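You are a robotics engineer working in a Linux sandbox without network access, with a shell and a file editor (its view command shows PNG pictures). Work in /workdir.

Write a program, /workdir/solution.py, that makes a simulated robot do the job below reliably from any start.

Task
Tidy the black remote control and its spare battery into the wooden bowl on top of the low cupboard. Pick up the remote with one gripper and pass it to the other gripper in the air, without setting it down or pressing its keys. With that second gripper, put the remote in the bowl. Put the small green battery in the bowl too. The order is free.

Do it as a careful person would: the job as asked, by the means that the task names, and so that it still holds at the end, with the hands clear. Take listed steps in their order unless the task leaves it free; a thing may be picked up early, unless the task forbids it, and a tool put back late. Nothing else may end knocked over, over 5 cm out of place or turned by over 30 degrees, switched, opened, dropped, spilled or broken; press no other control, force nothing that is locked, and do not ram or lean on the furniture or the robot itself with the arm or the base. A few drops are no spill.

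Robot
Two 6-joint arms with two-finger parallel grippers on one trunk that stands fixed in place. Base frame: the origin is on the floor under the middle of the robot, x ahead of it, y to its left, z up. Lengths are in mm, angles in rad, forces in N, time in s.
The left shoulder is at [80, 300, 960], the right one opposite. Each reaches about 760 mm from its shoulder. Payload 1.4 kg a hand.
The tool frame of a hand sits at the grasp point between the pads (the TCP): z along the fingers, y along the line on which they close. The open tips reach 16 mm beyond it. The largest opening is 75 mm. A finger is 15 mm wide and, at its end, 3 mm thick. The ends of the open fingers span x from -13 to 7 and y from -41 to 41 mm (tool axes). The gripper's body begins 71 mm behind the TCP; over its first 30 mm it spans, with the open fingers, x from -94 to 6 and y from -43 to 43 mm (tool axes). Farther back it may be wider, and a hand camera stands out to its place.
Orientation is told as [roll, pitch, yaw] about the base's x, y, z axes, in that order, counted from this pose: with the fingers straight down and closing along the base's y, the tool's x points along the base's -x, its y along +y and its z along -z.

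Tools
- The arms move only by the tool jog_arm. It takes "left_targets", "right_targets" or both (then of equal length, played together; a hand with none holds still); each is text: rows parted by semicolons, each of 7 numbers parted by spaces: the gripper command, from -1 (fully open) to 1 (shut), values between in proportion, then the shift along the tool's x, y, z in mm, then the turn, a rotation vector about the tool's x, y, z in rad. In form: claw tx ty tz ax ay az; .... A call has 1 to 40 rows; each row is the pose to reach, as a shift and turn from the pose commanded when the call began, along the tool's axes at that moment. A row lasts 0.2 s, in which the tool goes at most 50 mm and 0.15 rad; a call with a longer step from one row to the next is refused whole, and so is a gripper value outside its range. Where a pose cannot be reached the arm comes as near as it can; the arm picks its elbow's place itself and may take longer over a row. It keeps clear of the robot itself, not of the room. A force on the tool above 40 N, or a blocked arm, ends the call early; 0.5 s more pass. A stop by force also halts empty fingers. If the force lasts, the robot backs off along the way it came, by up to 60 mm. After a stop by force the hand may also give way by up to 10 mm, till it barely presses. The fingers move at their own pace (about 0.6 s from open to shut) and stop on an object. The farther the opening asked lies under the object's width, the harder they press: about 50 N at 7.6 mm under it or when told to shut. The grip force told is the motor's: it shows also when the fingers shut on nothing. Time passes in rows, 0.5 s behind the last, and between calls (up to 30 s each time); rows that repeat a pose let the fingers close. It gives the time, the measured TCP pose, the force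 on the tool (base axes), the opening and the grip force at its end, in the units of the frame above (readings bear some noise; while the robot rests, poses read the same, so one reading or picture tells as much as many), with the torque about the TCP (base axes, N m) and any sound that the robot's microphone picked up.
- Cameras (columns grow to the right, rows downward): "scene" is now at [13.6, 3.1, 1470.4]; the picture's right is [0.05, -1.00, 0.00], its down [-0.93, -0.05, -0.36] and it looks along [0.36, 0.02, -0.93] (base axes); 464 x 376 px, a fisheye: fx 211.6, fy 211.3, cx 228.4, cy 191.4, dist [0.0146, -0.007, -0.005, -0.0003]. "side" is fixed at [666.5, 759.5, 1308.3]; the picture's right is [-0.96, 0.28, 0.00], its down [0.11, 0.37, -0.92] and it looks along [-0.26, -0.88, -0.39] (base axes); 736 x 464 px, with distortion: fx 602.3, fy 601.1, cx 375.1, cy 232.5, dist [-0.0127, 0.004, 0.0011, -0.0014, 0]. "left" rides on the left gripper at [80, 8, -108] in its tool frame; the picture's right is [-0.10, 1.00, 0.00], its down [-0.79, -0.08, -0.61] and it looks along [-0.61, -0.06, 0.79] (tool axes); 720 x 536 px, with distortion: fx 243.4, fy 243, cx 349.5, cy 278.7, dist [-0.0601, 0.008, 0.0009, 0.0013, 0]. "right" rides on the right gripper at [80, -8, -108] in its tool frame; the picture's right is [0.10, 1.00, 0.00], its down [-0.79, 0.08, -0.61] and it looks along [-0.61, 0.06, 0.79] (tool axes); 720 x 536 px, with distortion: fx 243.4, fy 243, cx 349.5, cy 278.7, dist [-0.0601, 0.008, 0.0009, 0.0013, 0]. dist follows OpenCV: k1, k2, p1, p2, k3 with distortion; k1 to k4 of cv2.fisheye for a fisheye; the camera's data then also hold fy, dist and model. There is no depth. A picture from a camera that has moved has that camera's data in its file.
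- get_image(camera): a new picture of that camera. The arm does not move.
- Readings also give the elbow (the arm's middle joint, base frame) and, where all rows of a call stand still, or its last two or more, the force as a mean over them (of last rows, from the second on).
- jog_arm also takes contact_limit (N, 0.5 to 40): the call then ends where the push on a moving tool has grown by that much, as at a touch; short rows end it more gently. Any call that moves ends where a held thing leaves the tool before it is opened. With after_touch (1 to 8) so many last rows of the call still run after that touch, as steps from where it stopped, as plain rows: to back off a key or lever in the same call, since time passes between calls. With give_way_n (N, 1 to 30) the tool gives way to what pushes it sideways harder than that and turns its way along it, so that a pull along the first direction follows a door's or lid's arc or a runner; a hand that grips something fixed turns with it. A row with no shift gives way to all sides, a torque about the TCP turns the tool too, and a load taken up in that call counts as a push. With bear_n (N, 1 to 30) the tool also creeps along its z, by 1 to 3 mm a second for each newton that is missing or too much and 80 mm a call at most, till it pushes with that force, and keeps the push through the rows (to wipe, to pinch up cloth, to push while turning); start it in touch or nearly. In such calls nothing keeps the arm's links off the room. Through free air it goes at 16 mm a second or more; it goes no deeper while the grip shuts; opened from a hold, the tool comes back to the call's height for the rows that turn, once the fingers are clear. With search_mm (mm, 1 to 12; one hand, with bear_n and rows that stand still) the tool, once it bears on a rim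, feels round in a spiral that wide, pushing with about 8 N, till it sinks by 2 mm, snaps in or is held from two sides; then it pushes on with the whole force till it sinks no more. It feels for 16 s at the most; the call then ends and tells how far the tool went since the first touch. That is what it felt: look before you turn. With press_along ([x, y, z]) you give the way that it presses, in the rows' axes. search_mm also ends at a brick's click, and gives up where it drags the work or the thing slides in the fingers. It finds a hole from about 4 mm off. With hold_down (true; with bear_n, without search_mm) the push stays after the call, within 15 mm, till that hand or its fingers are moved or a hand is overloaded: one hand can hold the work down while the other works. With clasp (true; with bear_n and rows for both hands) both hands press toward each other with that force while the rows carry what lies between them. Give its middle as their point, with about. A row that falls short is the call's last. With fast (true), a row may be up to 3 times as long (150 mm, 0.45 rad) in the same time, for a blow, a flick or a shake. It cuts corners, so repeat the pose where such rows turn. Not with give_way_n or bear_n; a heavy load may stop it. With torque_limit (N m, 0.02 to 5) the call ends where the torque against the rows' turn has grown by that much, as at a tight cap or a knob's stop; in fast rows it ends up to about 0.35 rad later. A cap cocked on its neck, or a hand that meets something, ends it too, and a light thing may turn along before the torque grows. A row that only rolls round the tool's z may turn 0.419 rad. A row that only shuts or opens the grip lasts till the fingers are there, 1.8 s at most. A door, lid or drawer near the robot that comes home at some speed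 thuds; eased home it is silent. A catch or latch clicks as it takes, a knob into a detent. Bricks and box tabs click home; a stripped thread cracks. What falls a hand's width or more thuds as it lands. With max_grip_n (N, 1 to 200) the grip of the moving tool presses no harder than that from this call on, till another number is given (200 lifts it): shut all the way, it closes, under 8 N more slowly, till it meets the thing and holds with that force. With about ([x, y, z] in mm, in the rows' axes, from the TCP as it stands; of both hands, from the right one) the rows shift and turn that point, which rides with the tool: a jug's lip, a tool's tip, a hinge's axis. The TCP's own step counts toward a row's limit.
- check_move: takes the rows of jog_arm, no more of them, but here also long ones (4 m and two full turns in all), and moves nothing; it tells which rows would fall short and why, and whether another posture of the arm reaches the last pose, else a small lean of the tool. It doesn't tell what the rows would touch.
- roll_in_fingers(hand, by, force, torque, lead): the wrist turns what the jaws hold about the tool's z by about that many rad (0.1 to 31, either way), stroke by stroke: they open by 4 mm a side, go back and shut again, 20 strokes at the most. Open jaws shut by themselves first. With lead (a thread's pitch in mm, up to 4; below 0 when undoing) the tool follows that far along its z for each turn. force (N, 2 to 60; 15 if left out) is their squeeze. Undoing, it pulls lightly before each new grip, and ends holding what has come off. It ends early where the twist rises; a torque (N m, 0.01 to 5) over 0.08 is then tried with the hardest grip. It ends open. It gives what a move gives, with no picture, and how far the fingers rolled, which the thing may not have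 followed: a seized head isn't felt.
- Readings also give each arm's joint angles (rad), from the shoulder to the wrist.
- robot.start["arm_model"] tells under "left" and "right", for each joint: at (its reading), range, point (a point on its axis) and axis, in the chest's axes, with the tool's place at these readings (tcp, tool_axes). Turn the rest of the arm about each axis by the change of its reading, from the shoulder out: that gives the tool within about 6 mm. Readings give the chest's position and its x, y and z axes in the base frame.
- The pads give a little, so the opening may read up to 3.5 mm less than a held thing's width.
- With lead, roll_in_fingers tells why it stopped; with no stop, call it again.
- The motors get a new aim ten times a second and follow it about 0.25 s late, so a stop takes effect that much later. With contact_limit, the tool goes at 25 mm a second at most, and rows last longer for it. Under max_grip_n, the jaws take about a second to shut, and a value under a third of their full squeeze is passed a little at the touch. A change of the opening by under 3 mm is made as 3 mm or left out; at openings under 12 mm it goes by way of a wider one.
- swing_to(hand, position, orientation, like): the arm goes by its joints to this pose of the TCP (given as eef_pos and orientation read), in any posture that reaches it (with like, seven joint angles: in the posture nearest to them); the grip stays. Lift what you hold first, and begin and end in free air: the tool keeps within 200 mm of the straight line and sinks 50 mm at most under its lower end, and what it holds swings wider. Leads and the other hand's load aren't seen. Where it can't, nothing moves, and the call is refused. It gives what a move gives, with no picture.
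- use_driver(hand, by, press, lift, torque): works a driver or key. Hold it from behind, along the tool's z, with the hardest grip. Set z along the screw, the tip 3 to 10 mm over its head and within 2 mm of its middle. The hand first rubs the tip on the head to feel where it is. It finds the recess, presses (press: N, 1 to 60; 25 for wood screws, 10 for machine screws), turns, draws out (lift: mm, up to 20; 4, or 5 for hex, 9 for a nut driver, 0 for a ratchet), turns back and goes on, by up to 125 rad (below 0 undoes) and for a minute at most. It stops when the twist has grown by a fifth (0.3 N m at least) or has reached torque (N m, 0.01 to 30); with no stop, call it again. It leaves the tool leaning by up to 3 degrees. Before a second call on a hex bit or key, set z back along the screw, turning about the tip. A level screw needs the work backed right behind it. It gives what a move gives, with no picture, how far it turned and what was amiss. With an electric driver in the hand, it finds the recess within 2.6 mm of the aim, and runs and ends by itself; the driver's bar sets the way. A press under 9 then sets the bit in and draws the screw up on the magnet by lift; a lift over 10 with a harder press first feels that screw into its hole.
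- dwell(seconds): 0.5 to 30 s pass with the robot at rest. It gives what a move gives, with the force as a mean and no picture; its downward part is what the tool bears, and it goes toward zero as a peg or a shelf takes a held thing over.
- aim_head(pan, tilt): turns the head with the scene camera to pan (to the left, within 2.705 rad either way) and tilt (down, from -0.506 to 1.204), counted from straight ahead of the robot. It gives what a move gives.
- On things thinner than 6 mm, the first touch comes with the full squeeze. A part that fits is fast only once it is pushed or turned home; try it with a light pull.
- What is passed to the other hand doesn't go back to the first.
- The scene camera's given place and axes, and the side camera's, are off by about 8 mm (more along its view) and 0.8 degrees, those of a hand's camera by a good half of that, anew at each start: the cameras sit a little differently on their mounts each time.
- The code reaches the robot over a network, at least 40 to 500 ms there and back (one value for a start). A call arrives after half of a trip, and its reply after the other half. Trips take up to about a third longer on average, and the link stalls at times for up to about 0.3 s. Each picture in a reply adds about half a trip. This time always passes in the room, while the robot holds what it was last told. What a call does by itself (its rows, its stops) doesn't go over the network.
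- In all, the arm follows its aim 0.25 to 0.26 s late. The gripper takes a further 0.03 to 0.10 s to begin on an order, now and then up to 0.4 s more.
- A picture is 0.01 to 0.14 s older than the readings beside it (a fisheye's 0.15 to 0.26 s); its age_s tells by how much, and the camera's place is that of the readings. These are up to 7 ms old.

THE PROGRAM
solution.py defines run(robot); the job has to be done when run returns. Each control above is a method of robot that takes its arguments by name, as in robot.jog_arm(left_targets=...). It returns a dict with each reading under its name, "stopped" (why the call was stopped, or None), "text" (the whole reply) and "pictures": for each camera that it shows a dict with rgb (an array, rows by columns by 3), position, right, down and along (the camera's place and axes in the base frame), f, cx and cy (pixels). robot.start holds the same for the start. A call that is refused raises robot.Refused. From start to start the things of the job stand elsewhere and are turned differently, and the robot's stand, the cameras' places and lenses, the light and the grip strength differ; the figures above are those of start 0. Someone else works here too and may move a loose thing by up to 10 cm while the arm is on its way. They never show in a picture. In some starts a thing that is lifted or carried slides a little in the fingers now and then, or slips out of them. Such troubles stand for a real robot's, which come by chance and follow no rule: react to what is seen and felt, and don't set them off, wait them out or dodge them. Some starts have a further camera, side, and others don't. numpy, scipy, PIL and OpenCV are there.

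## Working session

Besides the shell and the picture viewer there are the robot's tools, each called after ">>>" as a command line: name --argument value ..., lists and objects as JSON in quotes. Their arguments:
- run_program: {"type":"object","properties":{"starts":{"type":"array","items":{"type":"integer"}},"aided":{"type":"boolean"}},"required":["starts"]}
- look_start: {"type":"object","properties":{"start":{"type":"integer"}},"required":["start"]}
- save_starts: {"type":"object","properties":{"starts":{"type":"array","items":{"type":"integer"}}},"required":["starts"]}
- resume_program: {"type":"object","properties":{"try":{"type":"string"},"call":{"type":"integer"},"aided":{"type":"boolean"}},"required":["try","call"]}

Start 0 reads:
time_s: 0.0
left_eef_pos: [306.5, 300.5, 885.4]
left_orientation: [0.003, -0.003, -0.004]
left_wrist_force: [-0.2, -0.3, -0.6]
left_torque: [0.02, -0.01, 0.0]
left_finger_gap: 75.1
left_grasp_force: 0.0
left_joint angles: [0.002, 0.138, 0.0, 2.063, 0.939, 1.574, -0.003]
left_elbow: [116.3, 300.2, 1220.9]
right_eef_pos: [399.0, -299.4, 885.0]
right_orientation: [0.007, -0.009, 0.005]
right_wrist_force: [0.7, -0.4, 0.4]
right_torque: [-0.01, 0.0, -0.02]
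right_finger_gap: 75.1
right_grasp_force: 0.1
right_joint angles: [0.0, 0.466, 0.0, 1.627, 1.04, 1.564, -0.005]
right_elbow: [199.0, -299.9, 1195.8]
chest position: [-0.2, 0.1, 960.0]
chest axes: [[1.0, 0.0, 0.0], [0.0, 1.0, 0.0], [0.0, 0.0, 1.0]]
head pan, tilt: [0.052, 1.201]
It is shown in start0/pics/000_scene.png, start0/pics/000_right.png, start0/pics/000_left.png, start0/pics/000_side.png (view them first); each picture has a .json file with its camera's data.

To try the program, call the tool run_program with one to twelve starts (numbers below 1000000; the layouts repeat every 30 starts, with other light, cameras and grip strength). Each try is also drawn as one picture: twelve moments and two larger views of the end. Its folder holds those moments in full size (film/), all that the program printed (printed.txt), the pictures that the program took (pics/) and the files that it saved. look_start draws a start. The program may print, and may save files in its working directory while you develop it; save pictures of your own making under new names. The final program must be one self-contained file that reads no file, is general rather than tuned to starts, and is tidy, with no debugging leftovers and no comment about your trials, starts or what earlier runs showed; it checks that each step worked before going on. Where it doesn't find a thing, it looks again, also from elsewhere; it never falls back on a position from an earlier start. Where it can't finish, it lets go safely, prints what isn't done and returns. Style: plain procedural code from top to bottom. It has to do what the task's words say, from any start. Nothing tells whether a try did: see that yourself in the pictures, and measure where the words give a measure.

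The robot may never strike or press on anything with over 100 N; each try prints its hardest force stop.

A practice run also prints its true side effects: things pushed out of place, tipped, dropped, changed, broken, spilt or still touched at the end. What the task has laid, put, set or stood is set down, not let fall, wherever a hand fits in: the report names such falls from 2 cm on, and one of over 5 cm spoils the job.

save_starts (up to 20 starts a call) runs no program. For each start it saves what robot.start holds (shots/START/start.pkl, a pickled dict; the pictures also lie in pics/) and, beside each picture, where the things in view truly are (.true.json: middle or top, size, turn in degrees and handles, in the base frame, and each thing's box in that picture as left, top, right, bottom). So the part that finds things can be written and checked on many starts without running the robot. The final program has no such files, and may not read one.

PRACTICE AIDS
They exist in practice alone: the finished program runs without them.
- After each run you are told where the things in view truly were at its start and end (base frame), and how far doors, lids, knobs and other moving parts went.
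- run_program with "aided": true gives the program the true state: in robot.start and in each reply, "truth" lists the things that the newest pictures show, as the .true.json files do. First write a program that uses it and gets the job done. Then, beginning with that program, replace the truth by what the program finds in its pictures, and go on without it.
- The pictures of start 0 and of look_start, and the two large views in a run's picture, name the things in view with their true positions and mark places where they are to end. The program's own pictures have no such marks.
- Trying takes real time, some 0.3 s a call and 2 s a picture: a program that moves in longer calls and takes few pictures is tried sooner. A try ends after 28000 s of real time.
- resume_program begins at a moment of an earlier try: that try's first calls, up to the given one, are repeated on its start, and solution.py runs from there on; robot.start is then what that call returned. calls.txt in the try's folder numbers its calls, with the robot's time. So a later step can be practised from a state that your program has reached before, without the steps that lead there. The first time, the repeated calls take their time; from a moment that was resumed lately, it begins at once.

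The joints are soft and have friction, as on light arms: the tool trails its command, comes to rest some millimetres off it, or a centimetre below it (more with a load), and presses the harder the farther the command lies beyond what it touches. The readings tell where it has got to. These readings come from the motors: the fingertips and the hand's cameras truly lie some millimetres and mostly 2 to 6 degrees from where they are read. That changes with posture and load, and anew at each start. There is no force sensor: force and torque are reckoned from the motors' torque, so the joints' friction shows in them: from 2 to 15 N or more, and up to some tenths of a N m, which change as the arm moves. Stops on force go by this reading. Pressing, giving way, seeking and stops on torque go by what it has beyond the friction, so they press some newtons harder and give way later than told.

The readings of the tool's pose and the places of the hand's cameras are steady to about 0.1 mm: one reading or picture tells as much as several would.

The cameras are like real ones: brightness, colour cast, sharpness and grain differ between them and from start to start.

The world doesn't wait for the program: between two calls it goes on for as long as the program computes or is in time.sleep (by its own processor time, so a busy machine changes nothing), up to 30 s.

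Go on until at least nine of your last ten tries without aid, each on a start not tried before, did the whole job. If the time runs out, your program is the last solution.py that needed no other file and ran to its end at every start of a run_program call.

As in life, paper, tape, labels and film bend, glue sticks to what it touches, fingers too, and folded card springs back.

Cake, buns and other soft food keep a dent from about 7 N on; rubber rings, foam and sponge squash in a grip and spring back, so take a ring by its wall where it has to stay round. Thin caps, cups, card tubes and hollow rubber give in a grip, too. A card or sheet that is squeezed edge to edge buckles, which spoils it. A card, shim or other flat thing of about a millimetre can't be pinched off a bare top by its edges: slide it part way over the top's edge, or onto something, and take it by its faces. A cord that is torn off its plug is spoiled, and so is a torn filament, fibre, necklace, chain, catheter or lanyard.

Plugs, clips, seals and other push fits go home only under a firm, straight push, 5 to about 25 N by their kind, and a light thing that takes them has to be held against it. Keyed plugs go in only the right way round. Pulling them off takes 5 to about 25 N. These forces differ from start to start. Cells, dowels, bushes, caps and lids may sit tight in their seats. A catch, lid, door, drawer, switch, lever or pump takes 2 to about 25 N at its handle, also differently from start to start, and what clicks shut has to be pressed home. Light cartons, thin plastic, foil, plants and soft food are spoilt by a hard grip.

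```bash
cd /workdir; ls -laR . | head -50; cat start0/pics/*.json; nproc; python3 -V; python3 -c "import cv2, scipy, numpy; print(cv2.__version__, scipy.__version__, numpy.__version__)"
```

```text
.:
total 16
drwxr-xr-x  4 agent agent 4096 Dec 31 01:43 .
drwxr-xr-x 22 root  root  4096 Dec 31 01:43 ..
drwxr-xr-x  2 agent agent 4096 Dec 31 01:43 pics
drwxr-xr-x  3 agent agent 4096 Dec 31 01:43 start0

./pics:
total 8
drwxr-xr-x 2 agent agent 4096 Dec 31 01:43 .
drwxr-xr-x 4 agent agent 4096 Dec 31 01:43 ..

./start0:
total 12
drwxr-xr-x 3 agent agent 4096 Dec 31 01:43 .
drwxr-xr-x 4 agent agent 4096 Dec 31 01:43 ..
drwxr-xr-x 2 agent agent 4096 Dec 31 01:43 pics

./start0/pics:
total 1680
drwxr-xr-x 2 agent agent   4096 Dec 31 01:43 .
drwxr-xr-x 3 agent agent   4096 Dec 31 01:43 ..
-rw-r--r-- 1 agent agent    270 Jan  1  1970 000_left.json
-rw-r--r-- 1 agent agent 429208 Jan  1  1970 000_left.png
-rw-r--r-- 1 agent agent    272 Jan  1  1970 000_right.json
-rw-r--r-- 1 agent agent 550876 Jan  1  1970 000_right.png
-rw-r--r-- 1 agent agent    267 Jan  1  1970 000_scene.json
-rw-r--r-- 1 agent agent 270525 Jan  1  1970 000_scene.png
-rw-r--r-- 1 agent agent    273 Jan  1  1970 000_side.json
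-rw-r--r-- 1 agent agent 435943 Jan  1  1970 000_side.png
{"position": [225.7, 308.2, 991.7], "right": [0.1027, 0.9947, 0.0037], "down": [0.7856, -0.0833, 0.613], "along": [0.6101, -0.06, -0.7901], "f": 243.4, "cx": 349.5, "cy": 278.7, "fy": 243.0, "dist": [-0.0601, 0.008, 0.0009, 0.0013, 0], "model": "radial", "age_s": 0.035}{"position": [318.3, -307.5, 992.4], "right": [-0.1012, 0.9949, 0.0053], "down": [0.7817, 0.0762, 0.619], "along": [0.6154, 0.0667, -0.7854], "f": 243.4, "cx": 349.5, "cy": 278.7, "fy": 243.0, "dist": [-0.0601, 0.008, 0.0009, 0.0013, 0], "model": "radial", "age_s": 0.031}{"position": [13.6, 3.1, 1470.4], "right": [0.0524, -0.9986, 0.0], "down": [-0.9308, -0.0489, -0.3624], "along": [0.3619, 0.019, -0.932], "f": 211.6, "cx": 228.4, "cy": 191.4, "fy": 211.3, "dist": [0.0146, -0.007, -0.005, -0.0003], "model": "fisheye", "age_s": 0.176}{"position": [666.5, 759.5, 1308.3], "right": [-0.9606, 0.2778, 0.0], "down": [0.1084, 0.3748, -0.9208], "along": [-0.2558, -0.8845, -0.3901], "f": 602.3, "cx": 375.1, "cy": 232.5, "fy": 601.1, "dist": [-0.0127, 0.004, 0.0011, -0.0014, 0], "model": "radial", "age_s": 0.04}2
Python 3.13.15
4.12.0 1.16.1 2.3.5
```

View /workdir/start0/pics/000_scene.png

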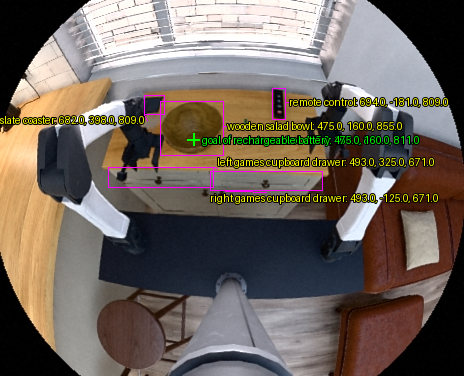

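View /workdir/start0/pics/000_right.png

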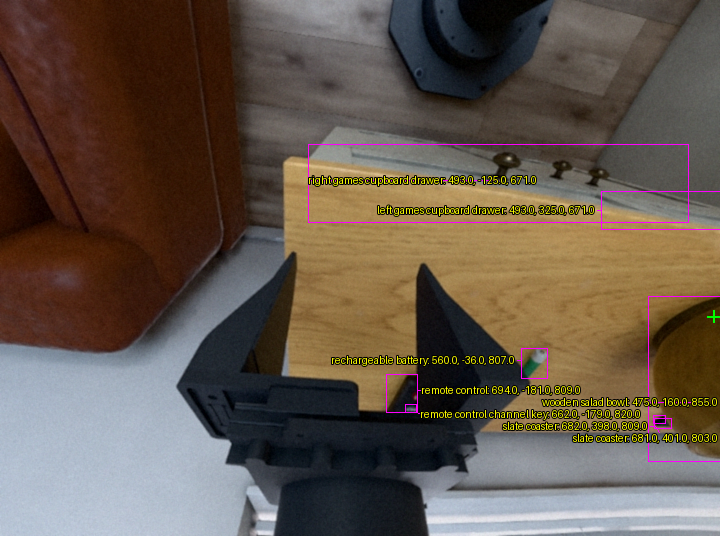

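View /workdir/start0/pics/000_left.png

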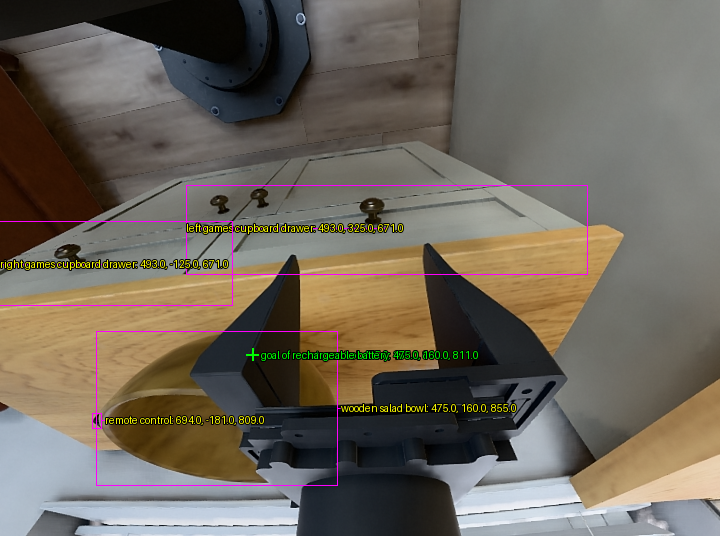

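View /workdir/start0/pics/000_side.png

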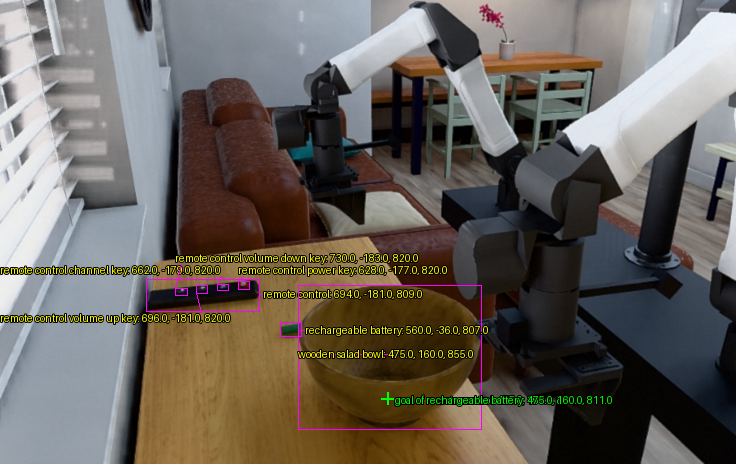

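>>> save_starts --starts '[0,1,2,3,4,5,6,7,8,9,10,11,12,13,14,15,16,17,18,19]'

```text
shots/0: start.pkl, pics/000_scene.true.json, pics/000_right.true.json, pics/000_left.true.json, pics/000_side.true.json
shots/1: start.pkl, pics/000_scene.true.json, pics/000_right.true.json, pics/000_left.true.json, pics/000_side.true.json
shots/2: start.pkl, pics/000_scene.true.json, pics/000_right.true.json, pics/000_left.true.json, pics/000_side.true.json
shots/3: start.pkl, pics/000_scene.true.json, pics/000_right.true.json, pics/000_left.true.json, pics/000_side.true.json
start 4: the simulator could not run this start; take another
shots/5: start.pkl, pics/000_scene.true.json, pics/000_right.true.json, pics/000_left.true.json, pics/000_side.true.json
shots/6: start.pkl, pics/000_scene.true.json, pics/000_right.true.json, pics/000_left.true.json, pics/000_side.true.json
shots/7: start.pkl, pics/000_scene.true.json, pics/000_right.true.json, pics/000_left.true.json, pics/000_side.true.json
shots/8: start.pkl, pics/000_scene.true.json, pics/000_right.true.json, pics/000_left.true.json, pics/000_side.true.json
shots/9: start.pkl, pics/000_scene.true.json, pics/000_right.true.json, pics/000_left.true.json, pics/000_side.true.json
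shots/10: start.pkl, pics/000_scene.true.json, pics/000_right.true.json, pics/000_left.true.json, pics/000_side.true.json
shots/11: start.pkl, pics/000_scene.true.json, pics/000_right.true.json, pics/000_left.true.json, pics/000_side.true.json
shots/12: start.pkl, pics/000_scene.true.json, pics/000_right.true.json, pics/000_left.true.json, pics/000_side.true.json
shots/13: start.pkl, pics/000_scene.true.json, pics/000_right.true.json, pics/000_left.true.json, pics/000_side.true.json
shots/14: start.pkl, pics/000_scene.true.json, pics/000_right.true.json, pics/000_left.true.json, pics/000_side.true.json
shots/15: start.pkl, pics/000_scene.true.json, pics/000_right.true.json, pics/000_left.true.json, pics/000_side.true.json
shots/16: start.pkl, pics/000_scene.true.json, pics/000_right.true.json, pics/000_left.true.json, pics/000_side.true.json
shots/17: start.pkl, pics/000_scene.true.json, pics/000_right.true.json, pics/000_left.true.json, pics/000_side.true.json
shots/18: start.pkl, pics/000_scene.true.json, pics/000_right.true.json, pics/000_left.true.json, pics/000_side.true.json
shots/19: start.pkl, pics/000_scene.true.json, pics/000_right.true.json, pics/000_left.true.json, pics/000_side.true.json
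```

```bash
cd /workdir; ls shots/0 shots/0/pics; cat shots/0/pics/000_side.true.json; echo; python3 -c "
import pickle
d=pickle.load(open('shots/0/start.pkl','rb'))
for k,v in d.items():
    if k=='pictures':
        for c,p in v.items():
            print(c,{a:(b if a!='rgb' else b.shape) for a,b in p.items()})
    else: print(k,':',v)
"
```

```text
shots/0:
pics
start.pkl

shots/0/pics:
000_left.json
000_left.png
000_left.true.json
000_right.json
000_right.png
000_right.true.json
000_scene.json
000_scene.png
000_scene.true.json
000_side.json
000_side.png
000_side.true.json
{"time_s": 0.0, "things": [{"name": "remote control", "centre": [694.0, -181.0, 809.0], "size": [48.0, 180.0, 18.0], "yaw": 87.0, "tilt": 0, "foot_top_z": [800.0, 818.0], "box": [146, 279, 259, 311]}, {"name": "wooden salad bowl", "centre": [475.0, 160.0, 855.0], "size": [220.0, 217.0, 110.0], "yaw": 97.0, "tilt": 0, "foot_top_z": [800.0, 910.0], "box": [298, 285, 481, 429]}, {"name": "rechargeable battery", "centre": [560.0, -36.0, 807.0], "size": [14.0, 50.0, 14.0], "yaw": 94.0, "tilt": 0, "foot_top_z": [800.0, 814.0], "box": [280, 322, 301, 336]}, {"name": "remote control power key", "centre": [628.0, -177.0, 820.0], "handles": [[628.0, -177.0, 822.0]], "moves": "slides", "axis": [0.0, 0.0, -1.0], "now": -0.0, "shut_open": [0.0, 2.0], "box": [238, 281, 249, 289]}, {"name": "left games cupboard drawer", "centre": [493.0, 325.0, 671.0], "handles": [[340.0, 325.0, 693.0]], "moves": "slides", "axis": [-1.0, 0.0, 0.0], "now": 0.0, "shut_open": [0.0, 300.0]}, {"name": "right games cupboard drawer", "centre": [493.0, -125.0, 671.0], "handles": [[340.0, -125.0, 693.0]], "moves": "slides", "axis": [-1.0, 0.0, 0.0], "now": 0.0, "shut_open": [0.0, 300.0]}, {"name": "remote control channel key", "centre":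 [662.0, -179.0, 820.0], "handles": [[662.0, -179.0, 822.0]], "moves": "slides", "axis": [0.0, 0.0, -1.0], "now": -0.0, "shut_open": [0.0, 2.0], "box": [217, 284, 228, 290]}, {"name": "remote control volume up key", "centre": [696.0, -181.0, 820.0], "handles": [[696.0, -181.0, 822.0]], "moves": "slides", "axis": [0.0, 0.0, -1.0], "now": -0.0, "shut_open": [0.0, 2.0], "box": [196, 285, 207, 293]}, {"name": "remote control volume down key", "centre": [730.0, -183.0, 820.0], "handles": [[730.0, -183.0, 822.0]], "moves": "slides", "axis": [0.0, 0.0, -1.0], "now": -0.0, "shut_open": [0.0, 2.0], "box": [175, 288, 187, 295]}, {"name": "slate coaster", "centre": [682.0, 398.0, 809.0], "size": [96.0, 96.0, 6.0], "yaw": -93.0, "tilt": 0, "foot_top_z": [806.0, 812.0]}, {"name": "slate coaster", "centre": [681.0, 401.0, 803.0], "size": [96.0, 96.0, 6.0], "yaw": -90.0, "tilt": 0, "foot_top_z": [800.0, 806.0]}]}
stopped : None
text : time_s: 0.0
left_eef_pos: [306.5, 300.5, 885.4]
left_orientation: [0.003, -0.003, -0.004]
left_wrist_force: [-0.2, -0.3, -0.6]
left_torque: [0.02, -0.01, 0.0]
left_finger_gap: 75.1
left_grasp_force: 0.0
left_joint angles: [0.002, 0.138, 0.0, 2.063, 0.939, 1.574, -0.003]
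left_elbow: [116.3, 300.2, 1220.9]
right_eef_pos: [399.0, -299.4, 885.0]
right_orientation: [0.007, -0.009, 0.005]
right_wrist_force: [0.7, -0.4, 0.4]
right_torque: [-0.01, 0.0, -0.02]
right_finger_gap: 75.1
right_grasp_force: 0.1
right_joint angles: [0.0, 0.466, 0.0, 1.627, 1.04, 1.564, -0.005]
right_elbow: [199.0, -299.9, 1195.8]
chest position: [-0.2, 0.1, 960.0]
chest axes: [[1.0, 0.0, 0.0], [0.0, 1.0, 0.0], [0.0, 0.0, 1.0]]
head pan, tilt: [0.052, 1.201]
time_s : 0.0
left_eef_pos : [306.5, 300.5, 885.4]
left_orientation : [0.003, -0.003, -0.004]
left_wrist_force : [-0.2, -0.3, -0.6]
left_torque : [0.02, -0.01, 0.0]
left_finger_gap : 75.1
left_grasp_force : 0.0
left_joint angles : [0.002, 0.138, 0.0, 2.063, 0.939, 1.574, -0.003]
left_elbow : [116.3, 300.2, 1220.9]
right_eef_pos : [399.0, -299.4, 885.0]
right_orientation : [0.007, -0.009, 0.005]
right_wrist_force : [0.7, -0.4, 0.4]
right_torque : [-0.01, 0.0, -0.02]
right_finger_gap : 75.1
right_grasp_force : 0.1
right_joint angles : [0.0, 0.466, 0.0, 1.627, 1.04, 1.564, -0.005]
right_elbow : [199.0, -299.9, 1195.8]
chest position : [-0.2, 0.1, 960.0]
chest axes : [[1.0, 0.0, 0.0], [0.0, 1.0, 0.0], [0.0, 0.0, 1.0]]
head pan, tilt : [0.052, 1.201]
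scene {'position': array([  13.6,    3.1, 1470.4]), 'right': array([ 0.0524, -0.9986,  0.    ]), 'down': array([-0.9308, -0.0489, -0.3624]), 'along': array([ 0.3619,  0.019 , -0.932 ]), 'f': 211.6, 'cx': 228.4, 'cy': 191.4, 'fy': 211.3, 'dist': array([ 0.0146, -0.007 , -0.005 , -0.0003]), 'model': 'fisheye', 'age_s': 0.176, 'rgb': (376, 464, 3)}
right {'position': array([ 318.3, -307.5,  992.4]), 'right': array([-0.1012,  0.9949,  0.0053]), 'down': array([0.7817, 0.0762, 0.619 ]), 'along': array([ 0.6154,  0.0667, -0.7854]), 'f': 243.4, 'cx': 349.5, 'cy': 278.7, 'fy': 243.0, 'dist': array([-0.0601,  0.008 ,  0.0009,  0.0013,  0.    ]), 'model': 'radial', 'age_s': 0.031, 'rgb': (536, 720, 3)}
left {'position': array([225.7, 308.2, 991.7]), 'right': array([0.1027, 0.9947, 0.0037]), 'down': array([ 0.7856, -0.0833,  0.613 ]), 'along': array([ 0.6101, -0.06  , -0.7901]), 'f': 243.4, 'cx': 349.5, 'cy': 278.7, 'fy': 243.0, 'dist': array([-0.0601,  0.008 ,  0.0009,  0.0013,  0.    ]), 'model': 'radial', 'age_s': 0.035, 'rgb': (536, 720, 3)}
side {'position': array([ 666.5,  759.5, 1308.3]), 'right': array([-0.9606,  0.2778,  0.    ]), 'down': array([ 0.1084,  0.3748, -0.9208]), 'along': array([-0.2558, -0.8845, -0.3901]), 'f': 602.3, 'cx': 375.1, 'cy': 232.5, 'fy': 601.1, 'dist': array([-0.0127,  0.004 ,  0.0011, -0.0014,  0.    ]), 'model': 'radial', 'age_s': 0.04, 'rgb': (464, 736, 3)}
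arm_model : {'left': {'at': [0.00087, 0.13806, 0.0, 2.06246, 0.93829, 1.57516, -0.00332], 'range': [[-2.58309, 3.01942], [-1.53589, 2.05949], [0.0, 0.0], [0.03491, 3.05433], [-1.53589, 1.53589], [0.03491, 3.10669], [-2.05949, 2.05949]], 'point': [[60.0, 300.0, -40.9], [80.0, 300.0, 0.0], [80.0, 300.0, 0.0], [116.3, 299.9, 261.5], [349.7, 299.7, 165.7], [389.4, 299.7, 91.8], [350.0, 299.9, 56.4]], 'axis': [[0.0, 0.0, -1.0], [0.0009, 1.0, 0.0], [0.0, 0.0, 0.0], [0.0009, 1.0, 0.0], [0.0009, 1.0, 0.0], [1.0, -0.0009, 0.0029], [-0.0029, -0.0043, 1.0]], 'slides': [False, False, False, False, False, False, False], 'tcp': [306.4, 300.6, -74.7], 'tool_axes': [[-1.0, 0.0042, -0.0028], [0.0042, 1.0, 0.0043], [0.0029, 0.0043, -1.0]]}, 'right': {'at': [-0.00052, 0.466, 0.0, 1.62682, 1.03952, 1.56399, -0.00506], 'range': [[-2.58309, 3.01942], [-1.53589, 2.05949], [0.0, 0.0], [0.03491, 3.05433], [-1.53589, 1.53589], [0.03491, 3.10669], [-2.05949, 2.05949]], 'point': [[60.0, -300.0, -40.9], [80.0, -300.0, 0.0], [80.0, -300.0, 0.0], [198.6, -300.0, 235.9], [440.9, -300.2, 165.7], [481.1, -300.2, 92.1], [441.9, -300.0, 56.4]], 'axis': [[0.0, 0.0, 1.0], [0.0005, 1.0, 0.0], [0.0, 0.0, 0.0], [0.0005, 1.0, 0.0], [0.0005, 1.0, 0.0], [-1.0, 0.0005, -0.0092], [0.0092, 0.0067, -0.9999]], 'slides': [False, False, False, False, False, False, False], 'tcp': [399.1, -299.3, -75.0], 'tool_axes': [[-0.9999, -0.0045, -0.0092], [-0.0046, 1.0, 0.0067], [0.0092, 0.0067, -0.9999]]}}
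```

>>> save_starts --starts '[20,21,22,23,24,25,26,27,28,29,34]'

```text
shots/20: start.pkl, pics/000_scene.true.json, pics/000_right.true.json, pics/000_left.true.json, pics/000_side.true.json
shots/21: start.pkl, pics/000_scene.true.json, pics/000_right.true.json, pics/000_left.true.json, pics/000_side.true.json
shots/22: start.pkl, pics/000_scene.true.json, pics/000_right.true.json, pics/000_left.true.json, pics/000_side.true.json
shots/23: start.pkl, pics/000_scene.true.json, pics/000_right.true.json, pics/000_left.true.json, pics/000_side.true.json
shots/24: start.pkl, pics/000_scene.true.json, pics/000_right.true.json, pics/000_left.true.json, pics/000_side.true.json
shots/25: start.pkl, pics/000_scene.true.json, pics/000_right.true.json, pics/000_left.true.json, pics/000_side.true.json
shots/26: start.pkl, pics/000_scene.true.json, pics/000_right.true.json, pics/000_left.true.json, pics/000_side.true.json
shots/27: start.pkl, pics/000_scene.true.json, pics/000_right.true.json, pics/000_left.true.json, pics/000_side.true.json
shots/28: start.pkl, pics/000_scene.true.json, pics/000_right.true.json, pics/000_left.true.json, pics/000_side.true.json
shots/29: start.pkl, pics/000_scene.true.json, pics/000_right.true.json, pics/000_left.true.json, pics/000_side.true.json
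shots/34: start.pkl, pics/000_scene.true.json, pics/000_right.true.json, pics/000_left.true.json, pics/000_side.true.json
```

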